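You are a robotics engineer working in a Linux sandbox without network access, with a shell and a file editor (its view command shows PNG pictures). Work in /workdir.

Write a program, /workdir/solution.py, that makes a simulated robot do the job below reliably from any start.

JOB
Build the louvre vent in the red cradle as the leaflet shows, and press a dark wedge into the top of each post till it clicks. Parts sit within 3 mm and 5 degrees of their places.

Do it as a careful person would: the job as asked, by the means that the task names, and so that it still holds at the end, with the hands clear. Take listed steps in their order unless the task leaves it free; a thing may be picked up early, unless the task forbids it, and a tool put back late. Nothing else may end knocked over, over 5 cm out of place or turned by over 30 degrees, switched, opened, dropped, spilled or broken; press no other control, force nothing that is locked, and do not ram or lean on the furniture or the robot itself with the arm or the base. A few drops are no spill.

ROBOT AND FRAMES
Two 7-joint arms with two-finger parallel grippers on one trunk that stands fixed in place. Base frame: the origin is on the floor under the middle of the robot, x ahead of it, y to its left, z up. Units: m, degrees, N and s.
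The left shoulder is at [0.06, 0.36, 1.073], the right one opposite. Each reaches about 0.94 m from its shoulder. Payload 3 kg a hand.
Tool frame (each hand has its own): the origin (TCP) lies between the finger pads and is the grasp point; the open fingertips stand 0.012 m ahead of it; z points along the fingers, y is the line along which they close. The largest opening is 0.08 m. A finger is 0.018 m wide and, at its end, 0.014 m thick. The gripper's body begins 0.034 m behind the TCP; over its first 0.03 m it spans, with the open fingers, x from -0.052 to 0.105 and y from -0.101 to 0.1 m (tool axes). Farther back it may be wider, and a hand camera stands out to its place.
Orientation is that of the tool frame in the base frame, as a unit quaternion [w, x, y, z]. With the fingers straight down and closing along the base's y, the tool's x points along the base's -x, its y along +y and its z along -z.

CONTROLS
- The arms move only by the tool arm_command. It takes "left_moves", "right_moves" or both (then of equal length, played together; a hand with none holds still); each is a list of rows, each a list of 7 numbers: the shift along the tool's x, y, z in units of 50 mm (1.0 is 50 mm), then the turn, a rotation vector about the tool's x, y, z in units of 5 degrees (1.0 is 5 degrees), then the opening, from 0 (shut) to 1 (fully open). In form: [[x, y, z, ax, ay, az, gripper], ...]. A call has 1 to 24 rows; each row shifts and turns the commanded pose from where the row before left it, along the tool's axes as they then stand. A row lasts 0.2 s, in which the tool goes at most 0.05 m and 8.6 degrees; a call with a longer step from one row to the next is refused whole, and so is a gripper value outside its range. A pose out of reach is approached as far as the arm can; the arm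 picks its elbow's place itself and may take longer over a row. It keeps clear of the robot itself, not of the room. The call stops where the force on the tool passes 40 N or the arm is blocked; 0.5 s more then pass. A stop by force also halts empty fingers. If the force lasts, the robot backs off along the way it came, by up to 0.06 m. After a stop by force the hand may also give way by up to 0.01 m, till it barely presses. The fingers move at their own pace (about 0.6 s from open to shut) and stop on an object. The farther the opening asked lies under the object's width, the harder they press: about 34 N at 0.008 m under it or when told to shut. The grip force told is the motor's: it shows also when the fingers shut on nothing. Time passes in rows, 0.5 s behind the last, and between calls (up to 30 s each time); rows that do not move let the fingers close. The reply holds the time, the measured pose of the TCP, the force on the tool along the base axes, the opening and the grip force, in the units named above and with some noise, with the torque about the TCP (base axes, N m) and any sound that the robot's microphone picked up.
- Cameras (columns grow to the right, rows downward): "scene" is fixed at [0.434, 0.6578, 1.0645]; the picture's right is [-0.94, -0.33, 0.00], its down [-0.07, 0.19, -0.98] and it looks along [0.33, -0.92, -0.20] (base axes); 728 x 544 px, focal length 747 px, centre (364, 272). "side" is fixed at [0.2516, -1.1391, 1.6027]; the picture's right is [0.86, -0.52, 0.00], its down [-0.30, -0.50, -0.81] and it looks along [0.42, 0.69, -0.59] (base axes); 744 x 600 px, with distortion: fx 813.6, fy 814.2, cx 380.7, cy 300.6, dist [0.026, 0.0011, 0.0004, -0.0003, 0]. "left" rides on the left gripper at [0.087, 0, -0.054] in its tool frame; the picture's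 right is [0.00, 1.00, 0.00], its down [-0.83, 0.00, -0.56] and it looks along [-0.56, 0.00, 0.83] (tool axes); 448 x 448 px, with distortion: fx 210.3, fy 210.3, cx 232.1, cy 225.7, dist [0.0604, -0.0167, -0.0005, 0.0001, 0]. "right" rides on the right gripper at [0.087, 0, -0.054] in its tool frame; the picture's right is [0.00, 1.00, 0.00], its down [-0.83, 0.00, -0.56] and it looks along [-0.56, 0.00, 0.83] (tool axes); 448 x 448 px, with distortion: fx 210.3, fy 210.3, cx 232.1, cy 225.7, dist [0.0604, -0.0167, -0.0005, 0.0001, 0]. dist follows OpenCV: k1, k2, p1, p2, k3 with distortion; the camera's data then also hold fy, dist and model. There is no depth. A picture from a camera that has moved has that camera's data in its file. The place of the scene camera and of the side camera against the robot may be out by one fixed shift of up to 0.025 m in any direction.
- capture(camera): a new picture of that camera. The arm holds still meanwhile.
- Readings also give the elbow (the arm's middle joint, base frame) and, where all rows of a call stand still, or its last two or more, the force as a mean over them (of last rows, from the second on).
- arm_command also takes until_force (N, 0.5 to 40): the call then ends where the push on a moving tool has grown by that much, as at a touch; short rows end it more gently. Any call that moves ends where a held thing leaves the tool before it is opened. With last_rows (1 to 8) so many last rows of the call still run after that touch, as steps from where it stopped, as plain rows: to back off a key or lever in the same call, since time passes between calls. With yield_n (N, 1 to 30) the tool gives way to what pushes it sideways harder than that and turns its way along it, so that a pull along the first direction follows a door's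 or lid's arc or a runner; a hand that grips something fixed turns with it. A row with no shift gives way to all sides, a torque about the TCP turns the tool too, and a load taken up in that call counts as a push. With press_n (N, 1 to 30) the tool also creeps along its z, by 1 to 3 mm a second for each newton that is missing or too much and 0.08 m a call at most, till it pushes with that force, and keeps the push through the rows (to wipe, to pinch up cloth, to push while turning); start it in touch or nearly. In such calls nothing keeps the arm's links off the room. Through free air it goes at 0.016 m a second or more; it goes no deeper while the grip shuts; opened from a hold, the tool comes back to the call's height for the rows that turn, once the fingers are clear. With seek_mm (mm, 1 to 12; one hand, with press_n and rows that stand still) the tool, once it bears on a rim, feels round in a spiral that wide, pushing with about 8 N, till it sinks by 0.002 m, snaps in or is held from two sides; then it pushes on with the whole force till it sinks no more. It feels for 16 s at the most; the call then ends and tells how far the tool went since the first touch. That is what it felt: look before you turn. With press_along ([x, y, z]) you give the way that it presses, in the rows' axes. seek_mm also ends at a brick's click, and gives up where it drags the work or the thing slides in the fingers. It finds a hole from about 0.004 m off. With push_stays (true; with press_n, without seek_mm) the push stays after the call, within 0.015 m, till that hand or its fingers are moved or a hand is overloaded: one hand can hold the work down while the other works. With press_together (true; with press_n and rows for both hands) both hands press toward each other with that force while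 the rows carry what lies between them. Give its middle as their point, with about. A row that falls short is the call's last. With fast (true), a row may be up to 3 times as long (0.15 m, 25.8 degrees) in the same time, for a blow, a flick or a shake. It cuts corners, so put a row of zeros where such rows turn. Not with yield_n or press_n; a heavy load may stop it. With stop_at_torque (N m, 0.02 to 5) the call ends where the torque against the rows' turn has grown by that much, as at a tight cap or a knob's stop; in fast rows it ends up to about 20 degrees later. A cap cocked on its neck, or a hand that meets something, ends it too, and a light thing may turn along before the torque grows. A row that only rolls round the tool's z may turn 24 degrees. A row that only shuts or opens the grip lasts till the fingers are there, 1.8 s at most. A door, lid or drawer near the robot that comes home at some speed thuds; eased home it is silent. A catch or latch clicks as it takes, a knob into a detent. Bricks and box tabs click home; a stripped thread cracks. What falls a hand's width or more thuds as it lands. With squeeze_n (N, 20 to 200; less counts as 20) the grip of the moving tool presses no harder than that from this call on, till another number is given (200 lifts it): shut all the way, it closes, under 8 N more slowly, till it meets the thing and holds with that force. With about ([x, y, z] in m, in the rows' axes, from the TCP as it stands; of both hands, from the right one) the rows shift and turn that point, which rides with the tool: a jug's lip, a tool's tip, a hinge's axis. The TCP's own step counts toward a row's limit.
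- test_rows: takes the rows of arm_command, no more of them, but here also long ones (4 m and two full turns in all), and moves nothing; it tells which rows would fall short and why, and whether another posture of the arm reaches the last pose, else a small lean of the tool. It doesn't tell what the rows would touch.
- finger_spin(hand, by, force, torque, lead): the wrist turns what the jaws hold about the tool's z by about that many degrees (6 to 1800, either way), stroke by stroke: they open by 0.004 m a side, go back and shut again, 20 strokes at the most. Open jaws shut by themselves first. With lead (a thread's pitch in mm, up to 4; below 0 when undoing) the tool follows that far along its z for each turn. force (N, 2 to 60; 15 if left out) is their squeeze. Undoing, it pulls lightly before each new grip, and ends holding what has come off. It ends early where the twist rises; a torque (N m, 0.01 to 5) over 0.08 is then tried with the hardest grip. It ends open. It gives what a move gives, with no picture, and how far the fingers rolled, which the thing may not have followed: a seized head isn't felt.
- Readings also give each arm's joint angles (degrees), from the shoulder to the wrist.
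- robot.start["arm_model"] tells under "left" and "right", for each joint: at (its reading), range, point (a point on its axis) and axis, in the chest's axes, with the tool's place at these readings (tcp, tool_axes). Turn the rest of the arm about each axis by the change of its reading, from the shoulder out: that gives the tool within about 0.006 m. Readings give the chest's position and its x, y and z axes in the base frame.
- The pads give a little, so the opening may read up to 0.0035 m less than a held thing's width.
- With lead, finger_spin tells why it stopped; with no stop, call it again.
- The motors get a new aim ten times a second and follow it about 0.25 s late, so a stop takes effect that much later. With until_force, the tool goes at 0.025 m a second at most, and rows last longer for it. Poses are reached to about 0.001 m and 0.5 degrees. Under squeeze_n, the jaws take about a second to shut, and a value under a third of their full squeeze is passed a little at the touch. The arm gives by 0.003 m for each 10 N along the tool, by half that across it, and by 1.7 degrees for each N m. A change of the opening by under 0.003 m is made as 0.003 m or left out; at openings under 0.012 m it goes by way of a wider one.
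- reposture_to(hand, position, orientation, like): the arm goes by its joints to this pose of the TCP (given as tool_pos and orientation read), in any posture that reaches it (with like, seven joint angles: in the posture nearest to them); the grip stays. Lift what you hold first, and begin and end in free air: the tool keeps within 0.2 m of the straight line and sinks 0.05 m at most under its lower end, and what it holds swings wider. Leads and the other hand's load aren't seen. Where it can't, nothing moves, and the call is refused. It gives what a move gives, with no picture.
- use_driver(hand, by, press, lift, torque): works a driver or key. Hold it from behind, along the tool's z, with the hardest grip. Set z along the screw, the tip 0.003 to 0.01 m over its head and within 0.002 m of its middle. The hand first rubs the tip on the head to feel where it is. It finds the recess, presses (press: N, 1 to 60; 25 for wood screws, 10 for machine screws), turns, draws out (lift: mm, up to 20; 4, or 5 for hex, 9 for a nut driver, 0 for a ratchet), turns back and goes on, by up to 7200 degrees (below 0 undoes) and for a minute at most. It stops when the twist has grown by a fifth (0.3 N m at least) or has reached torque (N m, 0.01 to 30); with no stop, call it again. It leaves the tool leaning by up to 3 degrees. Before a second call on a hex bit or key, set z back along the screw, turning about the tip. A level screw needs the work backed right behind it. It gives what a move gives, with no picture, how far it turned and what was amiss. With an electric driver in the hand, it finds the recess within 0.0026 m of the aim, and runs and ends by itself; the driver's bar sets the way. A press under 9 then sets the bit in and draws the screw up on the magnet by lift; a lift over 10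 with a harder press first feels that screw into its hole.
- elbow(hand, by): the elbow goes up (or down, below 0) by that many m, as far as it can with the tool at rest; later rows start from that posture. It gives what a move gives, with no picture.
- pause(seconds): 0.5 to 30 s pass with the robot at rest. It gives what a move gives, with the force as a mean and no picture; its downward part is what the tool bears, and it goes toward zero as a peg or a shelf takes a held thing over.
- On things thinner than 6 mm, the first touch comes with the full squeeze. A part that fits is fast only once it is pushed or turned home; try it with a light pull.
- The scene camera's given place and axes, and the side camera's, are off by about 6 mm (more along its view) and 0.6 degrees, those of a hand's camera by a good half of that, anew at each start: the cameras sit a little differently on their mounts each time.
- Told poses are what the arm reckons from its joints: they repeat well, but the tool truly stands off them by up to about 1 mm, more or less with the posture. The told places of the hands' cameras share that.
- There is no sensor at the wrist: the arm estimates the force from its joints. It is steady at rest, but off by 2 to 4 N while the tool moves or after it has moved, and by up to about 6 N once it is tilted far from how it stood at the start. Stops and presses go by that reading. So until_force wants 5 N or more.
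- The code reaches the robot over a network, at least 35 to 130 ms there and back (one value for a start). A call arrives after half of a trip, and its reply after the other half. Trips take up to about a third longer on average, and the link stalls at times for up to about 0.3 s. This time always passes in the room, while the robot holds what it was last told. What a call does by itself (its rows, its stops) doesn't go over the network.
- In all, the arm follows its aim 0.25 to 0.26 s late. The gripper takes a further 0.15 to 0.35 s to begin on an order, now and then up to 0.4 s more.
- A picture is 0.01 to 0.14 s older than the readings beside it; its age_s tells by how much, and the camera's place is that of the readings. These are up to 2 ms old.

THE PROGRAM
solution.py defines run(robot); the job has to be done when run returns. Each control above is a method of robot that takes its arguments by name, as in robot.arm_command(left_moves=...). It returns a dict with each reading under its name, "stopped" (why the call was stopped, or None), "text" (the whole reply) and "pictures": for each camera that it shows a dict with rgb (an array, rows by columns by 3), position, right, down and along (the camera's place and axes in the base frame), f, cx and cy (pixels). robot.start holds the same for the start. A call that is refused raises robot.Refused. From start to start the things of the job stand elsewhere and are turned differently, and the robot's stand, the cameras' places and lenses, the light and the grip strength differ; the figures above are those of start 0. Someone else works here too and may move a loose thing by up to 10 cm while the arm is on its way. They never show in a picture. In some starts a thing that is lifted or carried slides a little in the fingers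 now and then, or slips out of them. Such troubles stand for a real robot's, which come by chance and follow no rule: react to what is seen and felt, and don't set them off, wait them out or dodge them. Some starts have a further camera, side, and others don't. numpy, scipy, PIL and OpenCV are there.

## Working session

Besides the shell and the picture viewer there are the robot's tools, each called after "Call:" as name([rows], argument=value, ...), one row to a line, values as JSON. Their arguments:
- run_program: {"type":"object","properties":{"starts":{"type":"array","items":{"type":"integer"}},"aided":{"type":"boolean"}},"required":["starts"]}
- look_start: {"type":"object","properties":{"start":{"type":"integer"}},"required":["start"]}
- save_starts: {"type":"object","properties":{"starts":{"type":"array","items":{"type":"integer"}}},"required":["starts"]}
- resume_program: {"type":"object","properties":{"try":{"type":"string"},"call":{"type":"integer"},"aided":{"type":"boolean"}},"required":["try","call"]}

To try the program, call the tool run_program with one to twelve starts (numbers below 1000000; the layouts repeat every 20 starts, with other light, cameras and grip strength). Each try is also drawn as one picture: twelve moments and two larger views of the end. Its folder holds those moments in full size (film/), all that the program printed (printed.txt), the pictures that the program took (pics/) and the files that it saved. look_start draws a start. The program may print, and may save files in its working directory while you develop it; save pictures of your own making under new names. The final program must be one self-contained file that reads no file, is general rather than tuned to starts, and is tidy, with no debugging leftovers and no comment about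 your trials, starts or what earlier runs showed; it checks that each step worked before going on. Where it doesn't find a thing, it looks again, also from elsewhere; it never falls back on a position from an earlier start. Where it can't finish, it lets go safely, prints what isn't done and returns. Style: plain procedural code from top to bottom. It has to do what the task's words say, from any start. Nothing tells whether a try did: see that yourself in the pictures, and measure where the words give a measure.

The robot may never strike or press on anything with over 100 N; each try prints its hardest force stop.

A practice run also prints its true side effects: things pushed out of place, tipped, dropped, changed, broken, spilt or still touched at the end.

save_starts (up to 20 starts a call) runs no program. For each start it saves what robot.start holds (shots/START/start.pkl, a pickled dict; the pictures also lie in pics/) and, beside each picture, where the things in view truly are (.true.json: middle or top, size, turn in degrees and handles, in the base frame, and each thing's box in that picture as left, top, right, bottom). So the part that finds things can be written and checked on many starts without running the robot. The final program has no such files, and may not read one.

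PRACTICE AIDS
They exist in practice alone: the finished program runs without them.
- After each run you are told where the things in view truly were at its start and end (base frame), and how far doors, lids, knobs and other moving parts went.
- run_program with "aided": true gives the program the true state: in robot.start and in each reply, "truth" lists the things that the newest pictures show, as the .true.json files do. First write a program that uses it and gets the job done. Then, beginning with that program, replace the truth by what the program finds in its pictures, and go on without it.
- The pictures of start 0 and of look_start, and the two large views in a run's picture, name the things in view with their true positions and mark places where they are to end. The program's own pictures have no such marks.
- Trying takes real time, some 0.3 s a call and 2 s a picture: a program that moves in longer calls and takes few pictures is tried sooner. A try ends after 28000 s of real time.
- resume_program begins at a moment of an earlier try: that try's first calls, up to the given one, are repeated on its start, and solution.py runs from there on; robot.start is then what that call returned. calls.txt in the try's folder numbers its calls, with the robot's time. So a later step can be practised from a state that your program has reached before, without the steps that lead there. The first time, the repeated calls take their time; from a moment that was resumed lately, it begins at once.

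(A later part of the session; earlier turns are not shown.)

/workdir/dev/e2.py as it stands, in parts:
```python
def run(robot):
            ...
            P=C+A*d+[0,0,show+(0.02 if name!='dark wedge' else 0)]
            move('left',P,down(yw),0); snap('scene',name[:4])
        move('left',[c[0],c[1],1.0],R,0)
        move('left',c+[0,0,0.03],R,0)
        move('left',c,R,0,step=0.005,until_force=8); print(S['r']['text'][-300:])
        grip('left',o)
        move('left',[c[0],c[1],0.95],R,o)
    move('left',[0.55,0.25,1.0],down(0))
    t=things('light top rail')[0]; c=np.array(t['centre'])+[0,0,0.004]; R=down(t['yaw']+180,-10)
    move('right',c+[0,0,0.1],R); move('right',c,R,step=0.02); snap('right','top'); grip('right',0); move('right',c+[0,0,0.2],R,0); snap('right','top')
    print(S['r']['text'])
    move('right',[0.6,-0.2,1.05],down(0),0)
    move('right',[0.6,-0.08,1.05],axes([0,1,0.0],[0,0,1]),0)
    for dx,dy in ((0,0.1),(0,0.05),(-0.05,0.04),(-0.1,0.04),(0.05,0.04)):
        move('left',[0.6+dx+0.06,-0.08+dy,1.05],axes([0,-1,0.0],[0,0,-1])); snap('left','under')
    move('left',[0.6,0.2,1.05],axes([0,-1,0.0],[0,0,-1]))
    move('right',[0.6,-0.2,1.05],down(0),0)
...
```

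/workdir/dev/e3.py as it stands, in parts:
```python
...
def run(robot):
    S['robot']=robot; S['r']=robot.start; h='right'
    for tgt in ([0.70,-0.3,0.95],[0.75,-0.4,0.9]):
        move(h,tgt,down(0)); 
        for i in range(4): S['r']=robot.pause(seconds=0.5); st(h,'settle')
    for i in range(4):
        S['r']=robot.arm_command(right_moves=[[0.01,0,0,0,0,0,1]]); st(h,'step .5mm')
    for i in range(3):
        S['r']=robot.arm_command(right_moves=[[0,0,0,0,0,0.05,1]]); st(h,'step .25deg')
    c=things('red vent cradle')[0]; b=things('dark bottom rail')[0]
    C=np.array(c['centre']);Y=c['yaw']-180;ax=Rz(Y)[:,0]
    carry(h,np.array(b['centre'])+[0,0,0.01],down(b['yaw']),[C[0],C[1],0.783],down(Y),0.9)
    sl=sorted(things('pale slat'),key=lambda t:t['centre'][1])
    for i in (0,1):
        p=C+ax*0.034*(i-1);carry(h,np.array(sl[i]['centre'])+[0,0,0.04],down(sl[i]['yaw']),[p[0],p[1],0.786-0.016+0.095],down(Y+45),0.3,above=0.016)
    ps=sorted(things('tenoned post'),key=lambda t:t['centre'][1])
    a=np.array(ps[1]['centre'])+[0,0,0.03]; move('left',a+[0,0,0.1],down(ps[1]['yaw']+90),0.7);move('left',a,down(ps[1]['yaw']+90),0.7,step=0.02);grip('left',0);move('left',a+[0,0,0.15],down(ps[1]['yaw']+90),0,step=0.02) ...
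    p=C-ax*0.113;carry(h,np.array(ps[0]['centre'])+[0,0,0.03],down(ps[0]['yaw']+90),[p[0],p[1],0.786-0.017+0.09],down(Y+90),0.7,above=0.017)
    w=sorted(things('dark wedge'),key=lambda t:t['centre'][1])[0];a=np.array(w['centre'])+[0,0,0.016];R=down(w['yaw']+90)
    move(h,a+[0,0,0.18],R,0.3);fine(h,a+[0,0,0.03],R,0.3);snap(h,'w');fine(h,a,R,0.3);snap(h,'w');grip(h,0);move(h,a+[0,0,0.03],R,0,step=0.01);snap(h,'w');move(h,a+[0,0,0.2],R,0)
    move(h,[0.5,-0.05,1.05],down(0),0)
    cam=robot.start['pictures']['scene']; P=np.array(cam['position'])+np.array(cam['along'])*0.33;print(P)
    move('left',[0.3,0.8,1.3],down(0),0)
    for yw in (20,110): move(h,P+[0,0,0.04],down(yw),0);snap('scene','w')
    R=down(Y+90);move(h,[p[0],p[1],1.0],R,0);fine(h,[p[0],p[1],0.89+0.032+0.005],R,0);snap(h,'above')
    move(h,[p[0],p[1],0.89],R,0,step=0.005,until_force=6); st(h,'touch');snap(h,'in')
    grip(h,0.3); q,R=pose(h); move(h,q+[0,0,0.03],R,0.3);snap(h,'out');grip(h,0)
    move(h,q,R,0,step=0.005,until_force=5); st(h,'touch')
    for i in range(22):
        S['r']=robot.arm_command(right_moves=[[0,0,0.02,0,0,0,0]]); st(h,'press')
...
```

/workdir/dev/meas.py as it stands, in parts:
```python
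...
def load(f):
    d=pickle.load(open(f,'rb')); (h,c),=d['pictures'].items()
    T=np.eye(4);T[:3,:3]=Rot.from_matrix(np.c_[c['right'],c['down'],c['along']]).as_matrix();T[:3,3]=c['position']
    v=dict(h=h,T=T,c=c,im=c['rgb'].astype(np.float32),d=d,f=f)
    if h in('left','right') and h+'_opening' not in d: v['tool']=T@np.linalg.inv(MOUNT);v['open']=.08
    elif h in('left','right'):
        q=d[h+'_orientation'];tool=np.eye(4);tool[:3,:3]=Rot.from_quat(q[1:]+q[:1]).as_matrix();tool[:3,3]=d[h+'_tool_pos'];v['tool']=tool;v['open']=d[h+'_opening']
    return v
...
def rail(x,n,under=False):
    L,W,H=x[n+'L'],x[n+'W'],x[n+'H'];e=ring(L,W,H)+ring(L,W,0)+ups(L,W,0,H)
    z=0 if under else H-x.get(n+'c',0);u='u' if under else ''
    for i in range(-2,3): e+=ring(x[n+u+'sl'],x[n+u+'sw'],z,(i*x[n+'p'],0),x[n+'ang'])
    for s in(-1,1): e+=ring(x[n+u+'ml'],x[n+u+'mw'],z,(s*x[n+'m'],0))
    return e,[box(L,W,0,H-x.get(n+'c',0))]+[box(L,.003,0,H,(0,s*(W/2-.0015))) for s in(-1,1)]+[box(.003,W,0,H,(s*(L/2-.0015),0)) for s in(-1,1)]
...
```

View /tmp/a.png

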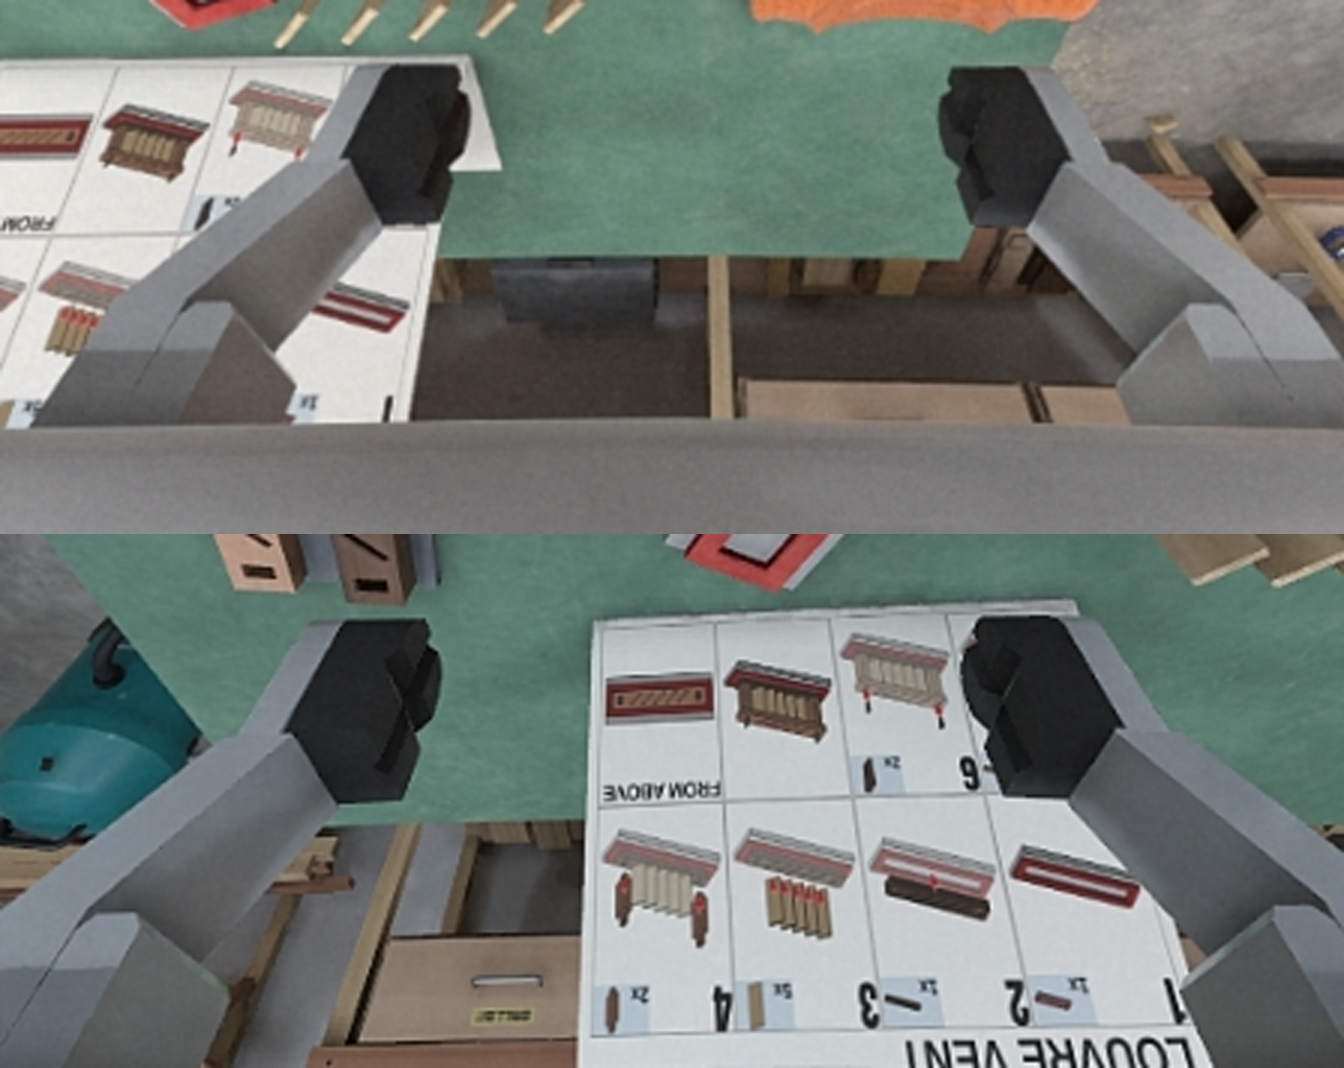

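```bash
mkdir -p /workdir/src; cd /workdir/src; cat > 1_shapes.py <<'E'
"""Build the louvre vent in the red cradle and wedge its posts.

Things are found by fitting their edges to pictures from the hand cameras. Each part is
carried from seat to seat, by way of a free seat or the other hand where one grip won't do.
Poses are 4 x 4 matrices, lengths are in metres and angles in degrees.
"""
import itertools

import cv2
import numpy as np
from numpy.linalg import inv, norm
from scipy.spatial.transform import Rotation


class Trouble(Exception):
    """A step did not work."""


# ---------------------------------------------------------------- geometry

def frame(shift=(0, 0, 0), turn=(0, 0, 0)):
    """Pose (or poses) from a shift and a rotation vector."""
    shift, turn = np.broadcast_arrays(np.asarray(shift, float), np.asarray(turn, float))
    pose = np.zeros(shift.shape[:-1] + (4, 4))
    pose[..., :3, :3] = Rotation.from_rotvec(np.radians(turn)).as_matrix()
    pose[..., :3, 3] = shift
    pose[..., 3, 3] = 1
    return pose


def at(x=0, y=0, z=0, yaw=0):
    return frame((x, y, z), (0, 0, yaw))


def turn_of(pose):
    return np.degrees(Rotation.from_matrix(pose[..., :3, :3]).as_rotvec())


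def moved(pose, points):
    return points @ pose[:3, :3].T + pose[:3, 3]


def unit(vectors):
    return vectors / (norm(vectors, axis=-1, keepdims=True) + 1e-12)


def dot(a, b):
    return (a * b).sum(-1, keepdims=True)


def block(length, width, bottom, top, x=0, y=0):
    """A block is the matrix that maps the cube from -1 to 1 onto it."""
    return at(x, y, (bottom + top) / 2) @ np.diag([length / 2, width / 2, (top - bottom) / 2, 1])


def heights(blocks):
    """Lowest and highest z of each block."""
    half = abs(blocks[..., 2, :3]).sum(-1)
    return blocks[..., 2, 3] - half, blocks[..., 2, 3] + half


def clearance(bodies, obstacles):
    """Least gap between each body (a set of blocks) and the obstacles; below 0 they overlap."""
    least = np.full(len(bodies), 0.05)
    own, other = bodies[:, :, None], obstacles[None, None]
    spans = abs(own[..., :3, :3]).sum(-1) + abs(other[..., :3, :3]).sum(-1)
    body, i, j = np.nonzero((abs(own[..., :3, 3] - other[..., :3, 3]) < spans + 0.05).all(-1))
    a, b = bodies[body, i], obstacles[j]
    sides = np.concatenate([a[:, :3, :3], b[:, :3, :3]], 2)
    edges = unit(sides.transpose(0, 2, 1))
    crossed = np.cross(edges[:, :3, None], edges[:, None, 3:]).reshape(-1, 9, 3)
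    axes = unit(np.concatenate([edges, crossed + 1e-6], 1))
    apart = abs(axes @ (a - b)[:, :3, 3:])[..., 0] - abs(axes @ sides).sum(-1)
    np.minimum.at(least, body, apart.max(1))
    return least


def hidden(eye, points, blocks):
    """Which points lie behind a block, seen from the eye."""
    size = norm(blocks[:, :3, :3], axis=1)
    axes = blocks[:, :3, :3] / size[:, None]
    start = (eye - blocks[:, None, :3, 3]) @ axes
    ray = (points - eye) @ axes + 1e-12
    a, b = (-size[:, None] + 0.0003 - start) / ray, (size[:, None] - 0.0003 - start) / ray
    enter, leave = np.minimum(a, b).max(2), np.maximum(a, b).min(2)
    return ((enter < leave) & (enter < 1) & (leave > 0)).any(0)


# ---------------------------------------------------------------- the things of the job
# Each shape has its origin in the middle of its foot, with x along a rail.

CORNERS = np.array([[1, 1], [-1, 1], [-1, -1], [1, -1]]) / 2


def ring(length, width, z, pose=np.eye(4)):
    corners = moved(pose, np.c_[CORNERS * (length, width), [z] * 4])
    return [(corners[i], corners[i - 1]) for i in range(4)]


def uprights(length, width, bottom, top):
    return [((x, y, bottom), (x, y, top)) for x, y in CORNERS * (length, width)]


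def cage(length, width, bottom, top):
    return ring(length, width, bottom) + ring(length, width, top) + uprights(length, width, bottom, top)


def shape(edges, blocks, colours):
    """Edges as closely spaced marks with their directions, and coloured spots on the faces."""
    marks, runs, spots, tints = [], [], [], []
    for a, b in np.array(edges, float):
        count = max(1, int(norm(b - a) / 0.002))
        marks += [a + (b - a) * (i + 0.5) / count for i in range(count)]
        runs += [(b - a) / count] * count
    for body, colour in zip(blocks, colours):
        cells = np.clip(norm(body[:3, :3], axis=0) // 0.005, 1, 8)
        for axis, side in itertools.product(range(3), (-1, 1)):
            grid = [[side] if k == axis else (np.arange(n) * 2 + 1) / n - 1 for k, n in enumerate(cells)]
            face = moved(body, np.array(list(itertools.product(*grid))))
            spots += list(face)
            tints += [list(COLOURS).index(colour)] * len(face)
    return {'marks': np.array(marks), 'runs': np.array(runs), 'blocks': np.array(blocks),
            'spots': np.array(spots), 'tints': np.array(tints)}


# Log red/green, log blue/green and log brightness, each less that of the bench's green; then their spreads.
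COLOURS = {
    'red': ((1.45, 0.17, -0.15), (0.25, 0.12, 0.45)),
    'white': ((0.33, 0.17, 0.50), (0.08, 0.08, 0.30)),
    'grey': ((0.25, 0.27, -0.15), (0.08, 0.08, 0.50)),
    'walnut': ((0.63, -0.02, -0.55), (0.10, 0.08, 0.45)),
    'beech': ((0.63, -0.05, 0.20), (0.12, 0.10, 0.45)),
    'pale': ((0.45, -0.12, 0.10), (0.08, 0.12, 0.50)),
}

SLOTS = [at(0.034 * i, yaw=45) for i in range(-2, 3)]
MORTISES = [at(-0.113), at(0.113)]
RACK_SLOTS = [at(0.044 * i, 0.04, yaw=45) for i in range(-2, 3)]
RACK_MORTISES = [at(-0.09, -0.04), at(0.09, -0.04)]
RACK_NOTCHES = [at(-0.025, -0.04), at(0.025, -0.04)]
LEAN = frame(turn=(-27, 0, 0))


def holes(length, width, z, poses):
    return [edge for pose in poses for edge in ring(length, width, z, pose)]


SHAPES = {
    'cradle': shape(
        cage(0.31, 0.12, 0, 0.02) + ring(0.308, 0.084, 0.03) + ring(0.308, 0.084, 0.02)[1::2] + ring(0.272, 0.045, 0.02),
        [block(0.31, 0.12, 0, 0.02)] + [block(0.308, 0.0185, 0.02, 0.0295, y=y) for y in (-0.0327, 0.0327)]
        + [block(0.017, 0.047, 0.02, 0.0295, x=x) for x in (-0.1455, 0.1455)],
        ['white'] + ['red'] * 4),
    'rack': shape(
        ring(0.236, 0.136, 0.029) + uprights(0.236, 0.136, 0.009, 0.029) + ring(0.24, 0.14, 0)
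        + holes(0.0412, 0.007, 0.0285, RACK_SLOTS) + holes(0.0148, 0.0227, 0.0285, RACK_MORTISES)
        + holes(0.0052, 0.021, 0.0285, RACK_NOTCHES),
        [block(0.236, 0.136, 0, 0.0285)], ['grey']),
    'bottom rail': shape(
        cage(0.27, 0.044, 0, 0.026) + holes(0.04, 0.0061, 0.0247, SLOTS) + holes(0.0144, 0.0218, 0.0247, MORTISES),
        [block(0.27, 0.044, 0, 0.0247)], ['walnut']),
    'top rail': shape(
        cage(0.27, 0.044, 0, 0.02) + holes(0.0406, 0.0066, 0.02, SLOTS) + holes(0.0144, 0.0224, 0.02, MORTISES),
        [block(0.27, 0.044, 0, 0.02)], ['beech']),
    'slat': shape(cage(0.04, 0.006, 0.0004, 0.1096), [block(0.04, 0.006, 0, 0.11)], ['pale']),
    'post': shape(
        cage(0.026, 0.044, 0.017, 0.097) + ring(0.0132, 0.0212, 0.0004) + uprights(0.014, 0.022, 0, 0.017)
        + ring(0.0132, 0.0212, 0.1206)[::2] + uprights(0.014, 0.022, 0.097, 0.121)
        + uprights(0.0044, 0.022, 0.107, 0.121),
        [block(0.026, 0.044, 0.017, 0.097), block(0.014, 0.022, 0, 0.12)], ['beech', 'beech']),
    'wedge': shape(
        ring(0.0066, 0.02, 0.032) + ring(0.0024, 0.02, 0)
        + [((x * 0.0024, y * 0.02, 0), (x * 0.0066, y * 0.02, 0.032)) for x, y in CORNERS],
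        [block(0.0026, 0.02, 0, 0.016), block(0.0046, 0.02, 0.016, 0.032)], ['walnut', 'walnut']),
    'leaflet': shape(
        ring(0.42, 0.297, 0, LEAN @ at(z=0.1485) @ frame(turn=(90, 0, 0))),
        [LEAN @ block(0.42, 0.002, 0, 0.297, y=0.001)], ['white']),
}

# For a holder and a kind of part: the seats, and how deep the part goes in.
SEATS = {
    ('cradle', 'bottom rail'): ([at(z=0.02)], 0.010),
    ('bottom rail', 'slat'): ([at(z=0.010) @ hole for hole in SLOTS], 0.016),
    ('bottom rail', 'post'): ([at(z=0.009) @ hole for hole in MORTISES], 0.017),
    ('bottom rail', 'top rail'): ([at(z=0.106)], 0.024),
    ('top rail', 'wedge'): ([at(z=0.010) @ hole for hole in MORTISES], 0.014),
    ('rack', 'slat'): ([at(z=0.009) @ hole for hole in RACK_SLOTS], 0.020),
    ('rack', 'post'): ([at(z=0.012) @ hole for hole in RACK_MORTISES], 0.017),
    ('rack', 'wedge'): ([at(z=0.017) @ hole for hole in RACK_NOTCHES], 0.012),
}


def finger_blocks(opening):
    """Both fingers in the tool frame."""
    finger = [block(0.018, 0.014, -0.0065, 0.012, y=0.007),
              frame((0, 0.0175, -0.0145), (32, 0, 0)) @ block(0.02, 0.008, -0.012, 0.012),
              block(0.022, 0.022, -0.036, -0.023, y=0.015)]
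    return np.array([at(yaw=yaw) @ at(y=opening / 2) @ piece for yaw in (0, 180) for piece in finger])


HAND_BLOCKS = np.array([
    block(0.05, 0.206, -0.06, -0.035), block(0.064, 0.206, -0.13, -0.06),
    block(0.028, 0.06, -0.10, -0.06, x=-0.042), block(0.12, 0.12, -0.27, -0.12),
    block(0.05, 0.02, -0.11, -0.06, x=0.055), block(0.048, 0.04, -0.088, -0.042, x=0.094)])

# The pads' outlines with the fingers fully open.
PADS = shape(
    [(np.multiply(a, (1, side, 1)), np.multiply(b, (1, side, 1))) for side in (-1, 1) for a, b in (
        ((0.008, 0.041, 0.0112), (0.008, 0.0481, 0.0112)), ((0.0088, 0.0488, -0.006), (0.0088, 0.0488, 0.008)),
        ((0.008, 0.0488, -0.0065), (-0.008, 0.0488, -0.0065)), ((-0.0088, 0.041, -0.0065), (-0.0088, 0.0481, -0.0065)),
        ((0.0088, 0.0539, -0.006), (0.0088, 0.0539, 0.008)))], [block(0.001, 0.001, 0, 0.001)], ['grey'])


# ---------------------------------------------------------------- where things are

where = {}  # name: (holder or None, pose in the holder's frame); the hands are holders too
hands = {}  # name: its last readings and its camera's calibration
bench = {'top': 0.74}


def kind(name):
    return name.rstrip(' 12345')


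def pose_of(name):
    holder, pose = where[name]
    return pose if holder is None else pose_of(holder) @ pose


def root_of(name):
    holder = where[name][0]
    return name if holder is None else root_of(holder)


def family(name):
    """The thing and all that it holds."""
    return [name] + [member for other in where if where[other][0] == name for member in family(other)]


def put(name, holder, pose):
    where[name] = holder, pose if holder is None else inv(pose_of(holder)) @ pose


def blocks_of(names):
    blocks = [pose_of(name) @ SHAPES[kind(name)]['blocks'] for name in names if name not in hands]
    return np.concatenate(blocks + [np.zeros((0, 4, 4))])


def hand_blocks(hand):
    return pose_of(hand) @ np.concatenate([finger_blocks(hands[hand]['opening']), HAND_BLOCKS])
E
cat > 2_vision.py <<'E'


# ---------------------------------------------------------------- fitting shapes to pictures

DIRECTIONS = 12
dice = np.random.default_rng(0)


def develop(picture, hand):
    """Undistort a picture and map, for each edge direction, the distance to the nearest such edge."""
    lens = np.array([[picture['f'], 0, picture['cx'] - 0.5],
                     [0, picture.get('fy', picture['f']), picture['cy'] - 0.5], [0, 0, 1]])
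    size = picture['rgb'].shape[1::-1]
    maps = cv2.initUndistortRectifyMap(lens, np.array(picture.get('dist', [0.0] * 5)), None, lens, size, cv2.CV_32FC1)
    rgb = cv2.remap(picture['rgb'].astype(np.float32), *maps, cv2.INTER_CUBIC, borderMode=cv2.BORDER_REPLICATE)
    valid = (maps[0] > 3) & (maps[0] < size[0] - 4) & (maps[1] > 3) & (maps[1] < size[1] - 4)
    rgb = np.maximum(rgb, 0)
    tone = 130 * np.log(cv2.GaussianBlur(rgb, (0, 0), 0.7) + 40)
    dx, dy = cv2.Sobel(tone, cv2.CV_32F, 1, 0), cv2.Sobel(tone, cv2.CV_32F, 0, 1)
    strength = np.sqrt((dx * dx + dy * dy).mean(2))
    angle = 0.5 * np.arctan2(2 * (dx * dy).sum(2), (dx * dx - dy * dy).sum(2))
    faint = max(12.0, 2.4 * float(np.median(strength)))
    ridges = cv2.Canny(np.int16(strength * np.cos(angle)), np.int16(strength * np.sin(angle)),
                       0.8 * faint, 1.2 * faint, L2gradient=True) > 0
    distance = np.full((DIRECTIONS, size[1], size[0]), 99, np.float32)
    for k in range(DIRECTIONS):
        alike = ridges & valid & (np.cos(2 * angle - 2 * np.pi * k / DIRECTIONS) > 0.8)
        distance[k][valid] = cv2.distanceTransform(np.uint8(~alike), cv2.DIST_L2, 3)[valid]
    level = np.log(cv2.GaussianBlur(rgb, (0, 0), 1.0) + 4)
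    tint = np.dstack([level[..., 0] - level[..., 1], level[..., 2] - level[..., 1], level.mean(2)])
    camera = frame(picture['position'])
    camera[:3, :3] = Rotation.from_matrix(np.c_[picture['right'], picture['down'], picture['along']]).as_matrix()
    return {'hand': hand, 'camera': camera @ hands[hand]['mount'], 'lens': lens, 'valid': valid, 'tone': tone,
            'faint': faint, 'distance': distance, 'tint': tint - hands[hand]['green'],
            'screens': np.concatenate([hand_blocks(h)[:8 if h == hand else None] for h in hands])}


def pixels(view, points, poses=np.eye(4)):
    """Columns and rows of points, for one or many poses of them."""
    matrix = view['lens'] @ (inv(view['camera']) @ poses)[..., :3, :]
    spot = matrix @ np.c_[points, np.ones(len(points))].T
    return spot[..., :2, :] / np.maximum(spot[..., 2:, :], 0.002)


def cells(view, spot):
    rows, columns = view['valid'].shape
    return (np.clip(spot[..., 1, :] + 0.5, 0, rows - 1).astype(int),
            np.clip(spot[..., 0, :] + 0.5, 0, columns - 1).astype(int))


def in_sight(view, points, screens):
    seen = view['valid'][cells(view, pixels(view, points))]
    seen[seen] = ~hidden(view['camera'][:3, 3], points[seen], screens)
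    return seen


def model_of(names):
    """The shapes of these things as one, in the base frame, with all that can hide it."""
    parts = [(pose_of(name), SHAPES[kind(name)]) for name in names]
    return {'marks': np.concatenate([moved(pose, s['marks']) for pose, s in parts]),
            'runs': np.concatenate([s['runs'] @ pose[:3, :3].T for pose, s in parts]),
            'spots': np.concatenate([moved(pose, s['spots']) for pose, s in parts]),
            'tints': np.concatenate([s['tints'] for _, s in parts]),
            'blocks': blocks_of(names), 'others': blocks_of(name for name in where if name not in names)}


def screens_for(view, model, shift):
    return np.concatenate([shift @ model['blocks'], model['others'], view['screens']])


def outline(view, model, shift):
    """The visible marks of the shifted model, their normals in the picture and their lengths in pixels."""
    marks, runs = moved(shift, model['marks']), model['runs'] @ shift[:3, :3].T
    seen = in_sight(view, marks, screens_for(view, model, shift))
    along = (pixels(view, marks[seen] + runs[seen]) - pixels(view, marks[seen])).T
    return marks[seen], unit(along[:, ::-1] * (1, -1)), np.minimum(norm(along, axis=1), 4)


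def direction_of(normals):
    return np.round(np.arctan2(normals[:, 1], normals[:, 0]) * DIRECTIONS / np.pi).astype(int) % DIRECTIONS


def likeness(tint, colour):
    """From 0 to 1, how much tints look like the colour (or colours) with this number."""
    middle, spread = np.array(list(COLOURS.values()))[colour].swapaxes(0, -2)
    return np.exp(-0.5 * (((tint - middle) / spread) ** 2).sum(-1) / 2)


def support(view, model, shift=np.eye(4)):
    """The shares of the model's edges and colours that the picture bears out, and the edges' length."""
    marks, normals, lengths = outline(view, model, shift)
    off = view['distance'][(direction_of(normals), *cells(view, pixels(view, marks)))]
    spots = moved(shift, model['spots'])
    seen = in_sight(view, spots, screens_for(view, model, shift))
    alike = likeness(view['tint'][cells(view, pixels(view, spots[seen]))], model['tints'][seen])
    return lengths @ (off < 1.2) / (lengths.sum() + 10), (alike > 0.3).sum() / (len(alike) + 1), lengths.sum()


def shifts(pivot, spread, steps):
    """Motions about the pivot; a step of 1 is the spread along or about that axis of the pivot."""
    amounts = steps * spread
    return pivot @ frame(amounts[..., :3], amounts[..., 3:]) @ inv(pivot)


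def slopes(view, marks, normals, pivot, spread):
    """How far each mark moves across its edge, in pixels, for a step of 1 in each of the six ways."""
    change = pixels(view, marks, shifts(pivot, spread, np.eye(6) * 0.01)) - pixels(view, marks)
    return (change * normals.T).sum(1).T * 100


def search(view, model, pivot, spread):
    """Coarse to fine random search for the steps that lay the model's edges on the picture's."""
    steps = dice.normal(size=(1500, 6)) * dice.uniform(0.3, 1.3, (1500, 1))
    best, reach = np.zeros(6), None
    while reach is None or reach > 0.9:
        marks, normals, lengths = outline(view, model, shifts(pivot, spread, best))
        if lengths.sum() < 10:
            break
        some = np.searchsorted(np.cumsum(lengths), (np.arange(200) + 0.5) * lengths.sum() / 200)
        marks, normals = moved(inv(shifts(pivot, spread, best)), marks[some]), normals[some]
        slope = slopes(view, marks, normals, pivot, spread)
        stiffness = slope.T @ slope / len(slope)
        if reach is None:
            reach = 1.0
            while np.linalg.det(np.eye(6) + stiffness / reach ** 2) > 60 ** 2:
                reach *= 1.3
        steps[0] = 0
        off = view['distance'][(direction_of(normals), *cells(view, pixels(view, marks, shifts(pivot, spread, steps))))]
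        score = (1 / (1 + (off / (reach + 0.3)) ** 2)).mean(1) - 0.004 * (steps ** 2).sum(1)
        good = steps[np.argsort(-score)[:30]]
        best, reach = good[0], reach * 0.6
        jitter = np.linalg.cholesky(inv(4 * np.eye(6) + stiffness / reach ** 2))
        steps = np.r_[good[-1:], good, np.repeat(good, 25, 0) + dice.normal(size=(750, 6)) @ jitter.T]
    return best


def polish(view, model, pivot, spread, steps):
    """Robust least squares on the edges found within a few pixels, to a fraction of a pixel."""
    for reach in (3.0, 2.0, 1.5):
        marks, normals, lengths = outline(view, model, shifts(pivot, spread, steps))
        if lengths.sum() < 10:
            break
        across = np.arange(-reach - 1, reach + 1.1, 0.5)
        line = pixels(view, marks).T[:, None] + across[:, None] * normals[:, None]
        profile = sum(cv2.remap(view['tone'], np.float32(line + k * normals[:, None, ::-1] * (1, -1)), None,
                                cv2.INTER_CUBIC, borderMode=cv2.BORDER_REPLICATE) for k in (-1, 0, 1))
        rise = norm(profile[:, 2:] - profile[:, :-2], axis=2) * 1.54 / view['faint']
        before, peak, after = rise[:, :-2], rise[:, 1:-1], rise[:, 2:]
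        merit = np.sqrt(peak) * (peak >= before) * (peak > after) * np.exp(-0.5 * (across[2:-2] / reach) ** 2)
        i = np.arange(len(marks)), merit.argmax(1)
        off = across[2:-2][i[1]] + 0.25 * (before - after)[i] / np.minimum((before - 2 * peak + after)[i], -1e-6)
        trust = lengths / 4 * np.clip(peak[i] / 2 - 0.3, 0, 1) * (merit[i] > 0)
        slope, change = slopes(view, marks, normals, pivot, spread), np.zeros(6)
        for _ in range(6):
            weight = trust / (1 + ((slope @ change - off) / (0.45 * reach)) ** 2) ** 2
            change = np.linalg.solve(slope.T * weight @ slope + np.eye(6), slope.T * weight @ off - steps)
        steps = steps + change
    return steps


def fit(view, model, pivot, spread):
    """The motion that lays the model on the picture."""
    spread = np.array(spread, float)
    return shifts(pivot, spread, polish(view, model, pivot, spread, search(view, model, pivot, spread)))
E
cd /workdir; cat > dev/t1.py <<'E'
# pads: per-edge offsets averaged over many starts
import pickle,sys,time,glob
exec(open('/workdir/src/1_shapes.py').read()+open('/workdir/src/2_vision.py').read())
def setup(st):
    for h in('left','right'):
        q=st[h+'_orientation'];T=frame(st[h+'_tool_pos']);T[:3,:3]=Rotation.from_quat(q[1:]+q[:1]).as_matrix()
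        where[h]=None,T;hands[h]=dict(opening=st[h+'_opening'],mount=np.eye(4),green=np.zeros(3))
out=[];res=[]
for f in sorted(glob.glob('/workdir/shots/*/start.pkl')):
    st=pickle.load(open(f,'rb'));setup(st)
    for h in hands:
        t=time.time();v=develop(st['pictures'][h],h);t1=time.time();T=pose_of(h);v['screens']=np.zeros((0,4,4))
        m=dict(marks=moved(T,PADS['marks']),runs=PADS['runs']@T[:3,:3].T,spots=PADS['spots'],tints=PADS['tints'],blocks=PADS['blocks'],others=PADS['blocks'])
        S=fit(v,m,v['camera'],(.002,.002,.003,.2,.2,.3));t2=time.time()
        D=inv(T)@S@T;s=support(v,m,S)
        out.append([*D[:3,3]*1e3,*turn_of(D),s[0],v['faint'],t1-t,t2-t1])
        marks,n,l=outline(v,m,S);ac=np.arange(-2.5,2.6,.25)
        line=pixels(v,marks).T[:,None]+ac[:,None]*n[:,None];p=cv2.remap(v['tone'],np.float32(line),None,cv2.INTER_CUBIC);g=norm(p[:,4:]-p[:,:-4],axis=2)
        res.append(ac[2:-2][g.argmax(1)])
out=np.array(out);np.set_printoptions(precision=2,suppress=True,linewidth=200)
print(out[:14]);print('mean',out.mean(0));print('med',np.median(out,0));print('std',out.std(0));print('min',out.min(0));print('max',out.max(0))
print(np.median(res,0).reshape(2,-1))
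E
python3 dev/t1.py
```

```text
[[-0.49 -2.76 -1.15  0.03 -0.03  0.06  0.7  27.13  0.08  0.02]
 [ 0.45  4.03  1.75  0.02  0.02 -0.14  0.63 24.46  0.05  0.01]
 [-2.81 -0.83  6.66 -0.05  0.04  0.1   0.46 22.42  0.04  0.01]
 [-7.07  2.25  5.24  0.04 -0.03 -0.11  0.6  30.23  0.05  0.01]
 [ 1.7   0.59 -2.33 -0.   -0.01 -0.01  0.81 25.45  0.04  0.01]
 [ 2.55  0.28 -0.94 -0.07  0.01  0.06  0.53 28.51  0.04  0.01]
 [-3.41  1.46  3.49 -0.05 -0.01 -0.01  0.66 30.5   0.04  0.01]
 [-3.16 -0.16  5.22  0.09  0.02 -0.08  0.73 27.06  0.04  0.01]
 [-0.76 -0.09  5.3   0.03  0.05 -0.01  0.57 19.68  0.04  0.01]
 [-2.42  0.28  5.12 -0.09  0.03  0.08  0.73 22.65  0.04  0.01]
 [ 1.7  -2.1   2.01  0.08  0.04 -0.02  0.77 28.79  0.04  0.01]
 [-3.68 -1.48  3.65 -0.01 -0.01  0.06  0.75 26.03  0.04  0.01]
 [ 1.21 -1.19 -0.99 -0.02  0.01  0.05  0.61 30.27  0.04  0.01]
 [ 0.14 -1.31 -3.53 -0.09 -0.04  0.13  0.61 26.9   0.04  0.01]]
mean [-0.27  0.19  1.31  0.    0.01 -0.01  0.69 26.44  0.04  0.01]
med [-0.28  0.27  1.27  0.    0.01 -0.01  0.73 26.19  0.04  0.01]
std [2.47 1.94 2.92 0.08 0.03 0.09 0.14 3.02 0.   0.  ]
min [-7.07 -4.35 -5.04 -0.23 -0.07 -0.19  0.11 18.49  0.04  0.01]
max [ 5.85  5.19 10.2   0.16  0.09  0.23  0.86 32.96  0.08  0.02]
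[[ 0.12  0.   -0.25  0.25  0.12  0.    0.    0.    0.   -0.38  0.    0.25  0.    0.25  0.25  0.    0.    0.    1.25  1.5   1.5   0.    0.    0.    0.    0.    0.   -0.5 ]
 [-0.25 -0.75 -0.62 -0.12  0.    0.    0.    0.    0.    0.5   0.    0.    0.    0.   -0.12 -0.12  0.    0.   -1.25 -1.25 -1.25 -0.25 -0.12  0.    0.    0.    0.    0.5 ]]
```

```bash
cd /workdir; cat >> dev/t1.py <<'E'
def overlay(v,m,S,sc=4):
    im=np.uint8(np.clip(np.exp(v['tone']/130)-40,0,255))[...,::-1];im=cv2.resize(im,None,fx=sc,fy=sc,interpolation=cv2.INTER_CUBIC)
    marks,n,l=outline(v,m,S)
    for p in pixels(v,marks).T: cv2.circle(im,tuple(np.round((p+.5)*sc-.5).astype(int)),1,(0,255,255),-1)
    return im
ims=[]
fs=sorted(glob.glob('/workdir/shots/*/start.pkl'));order=np.argsort(out[:,6])
for i in list(order[:3])+list(order[-2:]):
    st=pickle.load(open(fs[i//2],'rb'));setup(st);h=('left','right')[i%2]
    v=develop(st['pictures'][h],h);T=pose_of(h);v['screens']=np.zeros((0,4,4))
    m=dict(marks=moved(T,PADS['marks']),runs=PADS['runs']@T[:3,:3].T,spots=PADS['spots'],tints=PADS['tints'],blocks=PADS['blocks'],others=PADS['blocks'])
    S=fit(v,m,v['camera'],(.003,.003,.004,.2,.2,.3));print(out[i],support(v,m,S));im=overlay(v,m,S,5)[275*5:375*5];ims.append(np.hstack([im[:,95*5:175*5],im[:,290*5:370*5]]))
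cv2.imwrite('/tmp/a.png',np.vstack([np.hstack(ims[:2]),np.hstack(ims[3:])]))
E
python3 dev/t1.py | tail -5
```

```text
[ 1.87 -1.59 -0.93 -0.    0.01  0.06  0.11 29.43  0.04  0.01] (np.float64(0.5157628516329643), np.float64(0.0), np.float64(205.63935940544974))
[-1.56 -1.5   4.33 -0.01  0.03  0.04  0.29 22.47  0.04  0.01] (np.float64(0.40376143485230415), np.float64(0.0), np.float64(207.70973907329935))
[ 1.73 -2.4   4.43  0.07  0.07  0.    0.4  18.49  0.04  0.01] (np.float64(0.49746945920684904), np.float64(0.0), np.float64(203.8626373197908))
[ 5.85  2.15 -3.71 -0.02  0.02 -0.04  0.85 27.91  0.04  0.01] (np.float64(0.8466077313182218), np.float64(0.0), np.float64(211.65393531361786))
[ 4.82  0.34 -0.67  0.07  0.03 -0.08  0.86 24.27  0.04  0.01] (np.float64(0.8639604399391734), np.float64(0.0), np.float64(210.52408862970645))
```

View /tmp/a.png

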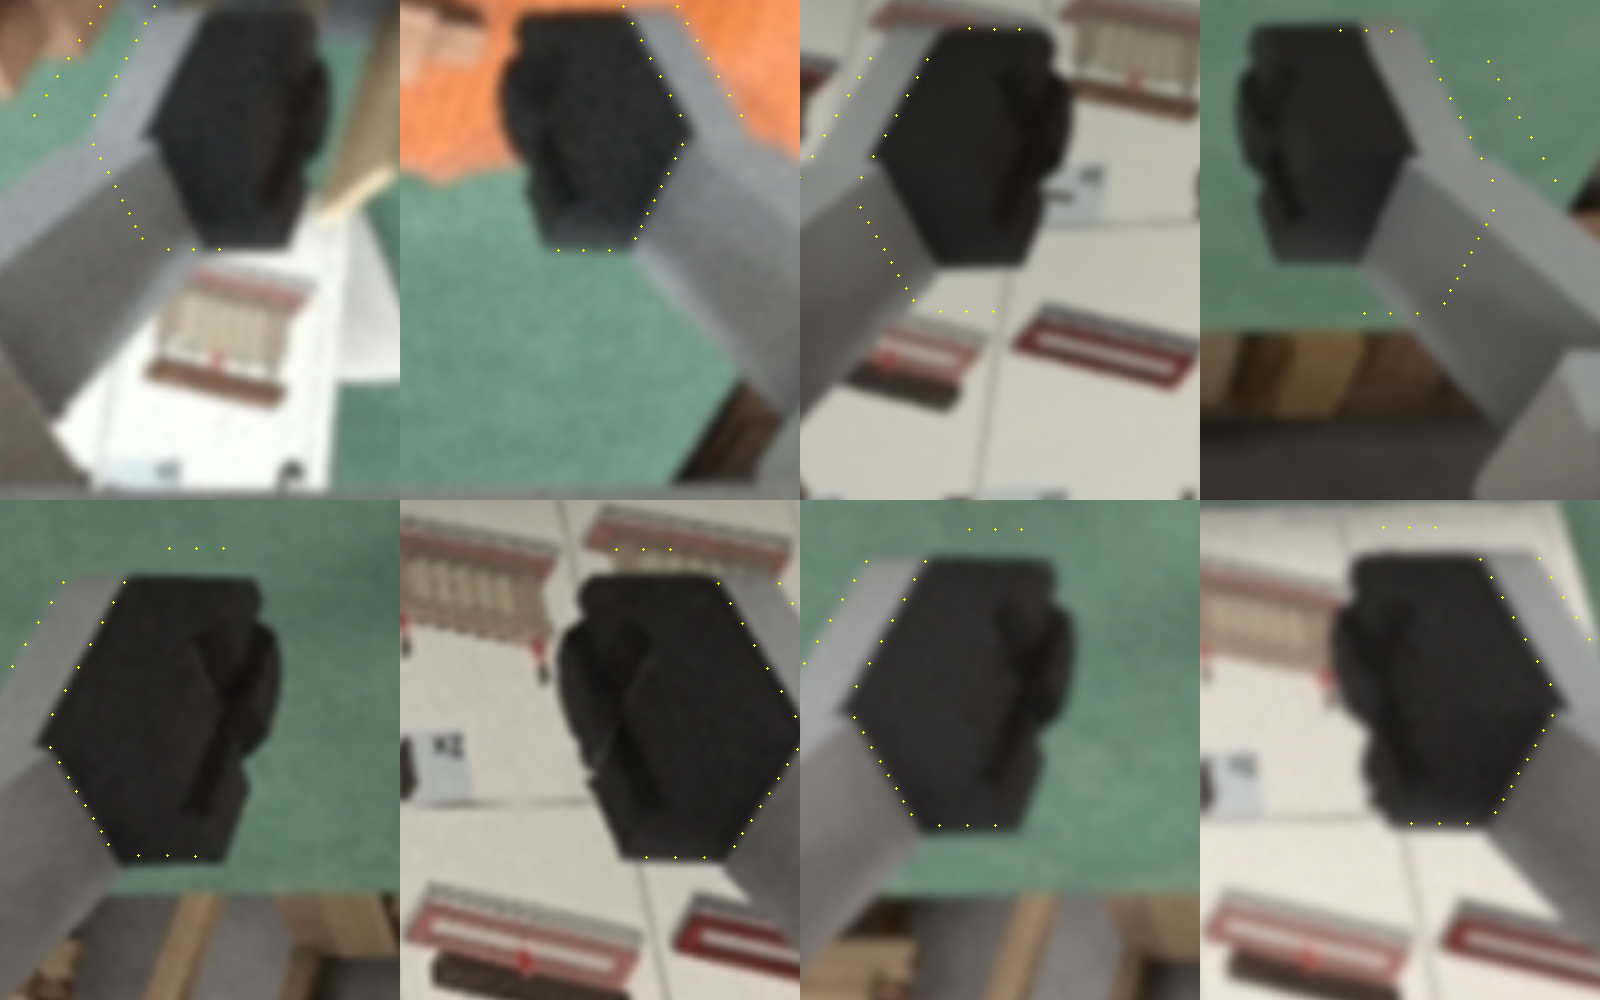

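```bash
cd /workdir; cat > dev/t2.py <<'E'
import pickle,sys,time,glob
exec(open('/workdir/src/1_shapes.py').read()+open('/workdir/src/2_vision.py').read())
np.set_printoptions(precision=2,suppress=True,linewidth=200)
def setup(st):
    for h in('left','right'):
        q=st[h+'_orientation'];T=frame(st[h+'_tool_pos']);T[:3,:3]=Rotation.from_quat(q[1:]+q[:1]).as_matrix()
        where[h]=None,T;hands[h]=dict(opening=st[h+'_opening'],mount=np.eye(4),green=np.zeros(3))
V=[]
for f in sorted(glob.glob('/workdir/shots/*/start.pkl')):
    st=pickle.load(open(f,'rb'));setup(st)
    for h in hands:
        v=develop(st['pictures'][h],h);v['screens']=np.zeros((0,4,4));v['camera']=inv(pose_of(h))@v['camera'];v['distance']=v['distance'].astype(np.float16);del v['tint'];V.append(v)
def edges(x):
    xf,yb,zr,zt,xr,yo,yb2,yb3=x
    return [(np.multiply(a,(1,s,1)),np.multiply(b,(1,s,1))) for s in(-1,1) for a,b in(
        ((xf,.041,zt),(xf,yb-.0005,zt)),((xf,yb,zr+.001),(xf,yb2,zt-.001)),((xf-.001,yb,zr),(xr+.001,yb3,zr)),((xr,.0415,zr),(xr,yb-.0005,zr)),((xf,yo,zr+.001),(xf,yo,zt-.001)))]
def model(x,n=8):
    E=np.array(edges(x));u=(np.arange(n)+.5)/n
    return dict(marks=(E[:,None,0]+(E[:,None,1]-E[:,None,0])*u[:,None]).reshape(-1,3),runs=np.repeat((E[:,1]-E[:,0])/n,n,0),blocks=PADS['blocks'],others=PADS['blocks'])
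x=np.array([.0088,.0488,-.0065,.0085,-.0092,.0539,.0488,.0488])
for it in range(5):
    m=model(x);A=np.zeros((8,8));b=np.zeros(8);D=[];Q=[];R=[]
    for v in V:
        best=None
        for k in range(3):
            S=fit(v,m,v['camera'],(.003,.003,.004,.2,.2,.3));marks,n,l=outline(v,m,S)
            q=(v['distance'][(direction_of(n),*cells(v,pixels(v,marks)))]<1.2).mean()
            if best is None or q>best[0]: best=q,S,marks,n
            Q.append(q)
        q,S,marks,n=best
        if q<.6 or len(marks)!=80: continue
        ac=np.arange(-2.5,2.6,.125);line=pixels(v,marks).T[:,None]+ac[:,None]*n[:,None];p=cv2.remap(v['tone'],np.float32(line),None,cv2.INTER_CUBIC);g=norm(p[:,8:]-p[:,:-8],axis=2);r=ac[4:-4][g.argmax(1)]
        w=np.clip(g.max(1)/15,0,1)/(1+(r/1)**2);R.append(r)
        Jx=np.array([((pixels(v,moved(S,model(x+np.eye(8)[k]*1e-5)['marks']))-pixels(v,marks))*n.T).sum(0)/1e-5*1e-3 for k in range(8)]).T
        Jc=slopes(v,marks,n,v['camera'],np.array((.003,.003,.004,.2,.2,.3)))
        W=np.diag(w)-(Jc*w[:,None])@np.linalg.solve(Jc.T*w@Jc+np.eye(6)*.01,Jc.T*w)
        A+=Jx.T@W@Jx;b+=Jx.T@W@r;D.append(S[:3,3])
    D=np.array(D);Q=np.array(Q);d=np.linalg.solve(A+np.diag([3000,300,30,30,30,30,30,30]),b)*1e-3;x+=d
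    mu=D.mean(0);x[[0,4]]+=mu[0];x[[2,3]]+=mu[2]
    print(len(D),'x',x*1e3,'mean',mu*1e3,'std',D.std(0)*1e3,'q',np.percentile(Q,[0,5,10,25,50,90]))
print(np.median(R,0).reshape(10,8))
E
python3 dev/t2.py
```

```text
78 x [ 8.93 48.82 -4.65  9.45 -9.49 53.91 48.81 48.54] mean [0.12 0.48 1.4 ] std [2.98 2.16 3.87] q [0.29 0.54 0.61 0.74 0.79 0.9 ]
78 x [ 8.84 48.82 -4.77  9.18 -9.71 53.91 48.81 48.56] mean [-0.08  0.43 -0.19] std [2.96 2.13 4.01] q [0.38 0.6  0.81 0.93 0.96 1.  ]
79 x [ 8.84 48.82 -4.66  9.25 -9.73 53.91 48.8  48.58] mean [0.   0.34 0.09] std [2.97 2.16 4.16] q [0.45 0.57 0.65 0.93 0.96 0.99]
79 x [ 8.96 48.81 -4.87  9.04 -9.65 53.91 48.8  48.59] mean [ 0.11  0.49 -0.22] std [3.02 2.17 4.07] q [0.46 0.6  0.82 0.93 0.96 0.99]
80 x [ 8.98 48.82 -4.74  9.16 -9.62 53.9  48.8  48.59] mean [0.02 0.37 0.12] std [2.98 2.28 4.1 ] q [0.39 0.56 0.64 0.91 0.96 0.99]
[[ 0.12  0.    0.    0.   -0.12 -0.12 -0.19  0.  ]
 [ 0.12  0.12  0.12  0.12  0.    0.    0.    0.  ]
 [ 0.12  0.25  0.12  0.12  0.    0.   -0.12 -0.12]
 [ 0.    0.    0.    0.12  0.12  0.19  0.25  0.25]
 [ 0.12  0.06  0.    0.12  0.    0.   -0.12 -0.12]
 [ 0.    0.    0.    0.12  0.12  0.12  0.25  0.  ]
 [-0.12 -0.12 -0.12  0.    0.    0.    0.    0.12]
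 [-0.12 -0.12 -0.12 -0.12  0.    0.    0.12  0.12]
 [ 0.12  0.06  0.   -0.12 -0.12 -0.12 -0.25 -0.25]
 [-0.12 -0.12  0.    0.    0.06  0.12  0.12  0.25]]
```

```bash
cd /workdir; python3 - <<'E'
import re
p='src/2_vision.py';s=open(p).read()
a=s.index('def search(');b=s.index('def polish(')
s=s[:a]+'''def search(view, model, pivot, spread):
    """Coarse to fine random search, along many lines at once, for the steps that fit the edges best."""
    steps = dice.normal(size=(3000, 1, 6)) * dice.uniform(0.5, 1.3, (3000, 1, 1))
    best, reach = np.zeros(6), None
    while reach is None or reach > 0.7:
        shift = shifts(pivot, spread, best)
        marks, normals, lengths = outline(view, model, shift)
        if lengths.sum() < 10:
            break
        some = np.searchsorted(np.cumsum(lengths), (np.arange(160) + 0.5) * lengths.sum() / 160)
        marks, normals = moved(inv(shift), marks[some]), normals[some]
        slope = slopes(view, marks, normals, pivot, spread)
        stiffness = slope.T @ slope / len(slope)
        if reach is None:
            reach = 1.2
            while np.linalg.det(np.eye(6) + stiffness / reach ** 2) > 60 ** 2:
                reach *= 1.2
        steps[-1, 0] = 0
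        spots = pixels(view, marks, shifts(pivot, spread, steps.reshape(-1, 6)))
        off = view['distance'][(direction_of(normals), *cells(view, spots))]
        score = (1 / (1 + (off / reach) ** 2)).mean(1).reshape(len(steps), -1) - 0.003 * (steps ** 2).sum(2)
        lines = np.argsort(-score.max(1))[:min(128, max(8, len(steps) // 2))]
        good = steps[lines, score.argmax(1)[lines]]
        best, reach = good[0], reach * 0.65
        jitter = dice.normal(size=(len(good), 1600 // len(good), 6))
        jitter[:, -1] = 0
        steps = good[:, None] + jitter @ np.linalg.cholesky(inv(4 * np.eye(6) + stiffness / reach ** 2)).T
    return best


'''+s[b:]
open(p,'w').write(s)
p='src/1_shapes.py';s=open(p).read()
a=s.index('# The pads');b=s.index('# ---------------------------------------------------------------- where')
s=s[:a]+'''# The outlines of the black pads as a hand's camera sees them, with the fingers fully open.
PAD_EDGES = np.array([
    ((0.009, 0.041, 0.0092), (0.009, 0.0483, 0.0092)), ((0.009, 0.0488, -0.0038), (0.009, 0.0488, 0.0083)),
    ((0.008, 0.0488, -0.0047), (-0.0086, 0.0486, -0.0047)), ((-0.0096, 0.0415, -0.0047), (-0.0096, 0.0483, -0.0047)),
    ((0.009, 0.0539, -0.0038), (0.009, 0.0539, 0.0083))])


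'''+s[b:]
s=s.replace("int(norm(b - a) / 0.002)","round(norm(b - a) / 0.002)")
open(p,'w').write(s)
E
sed -i "s/blocks=PADS\['blocks'\],others=PADS\['blocks'\]/blocks=np.zeros((0,4,4)),others=np.zeros((0,4,4))/; s/^x=np.array.*/x=np.array([8.98,48.82,-4.74,9.16,-9.62,53.9,48.8,48.59])*1e-3/; s/range(5):/range(2):/; s/(.003,.003,.004,.2,.2,.3)/(.003,.003,.005,.2,.2,.3)/g" dev/t2.py; time python3 dev/t2.py
```

```text
80 x [ 8.89 48.82 -4.72  9.19 -9.72 53.91 48.8  48.59] mean [-0.09  0.42  0.03] std [3.07 2.22 4.27] q [0.66 0.86 0.89 0.94 0.96 0.99]
80 x [ 8.89 48.82 -4.71  9.2  -9.72 53.91 48.8  48.6 ] mean [-0.    0.42  0.  ] std [3.07 2.22 4.27] q [0.54 0.86 0.89 0.94 0.96 0.99]
[[ 0.    0.    0.    0.   -0.12 -0.12 -0.25  0.  ]
 [ 0.12  0.06  0.12  0.06  0.    0.    0.   -0.12]
 [ 0.06  0.12  0.12  0.12  0.    0.   -0.12 -0.12]
 [ 0.    0.    0.    0.12  0.12  0.19  0.12  0.25]
 [ 0.12  0.12  0.06  0.12  0.    0.06 -0.06 -0.12]
 [ 0.    0.    0.    0.12  0.12  0.12  0.25  0.06]
 [-0.06 -0.12  0.    0.    0.    0.    0.    0.12]
 [-0.12 -0.12 -0.12 -0.12  0.    0.06  0.12  0.12]
 [ 0.06  0.    0.   -0.12 -0.12 -0.12 -0.25 -0.25]
 [-0.12 -0.12  0.   -0.06  0.    0.12  0.12  0.12]]
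real	0m18.055s
user	0m17.786s
sys	0m0.731s
```

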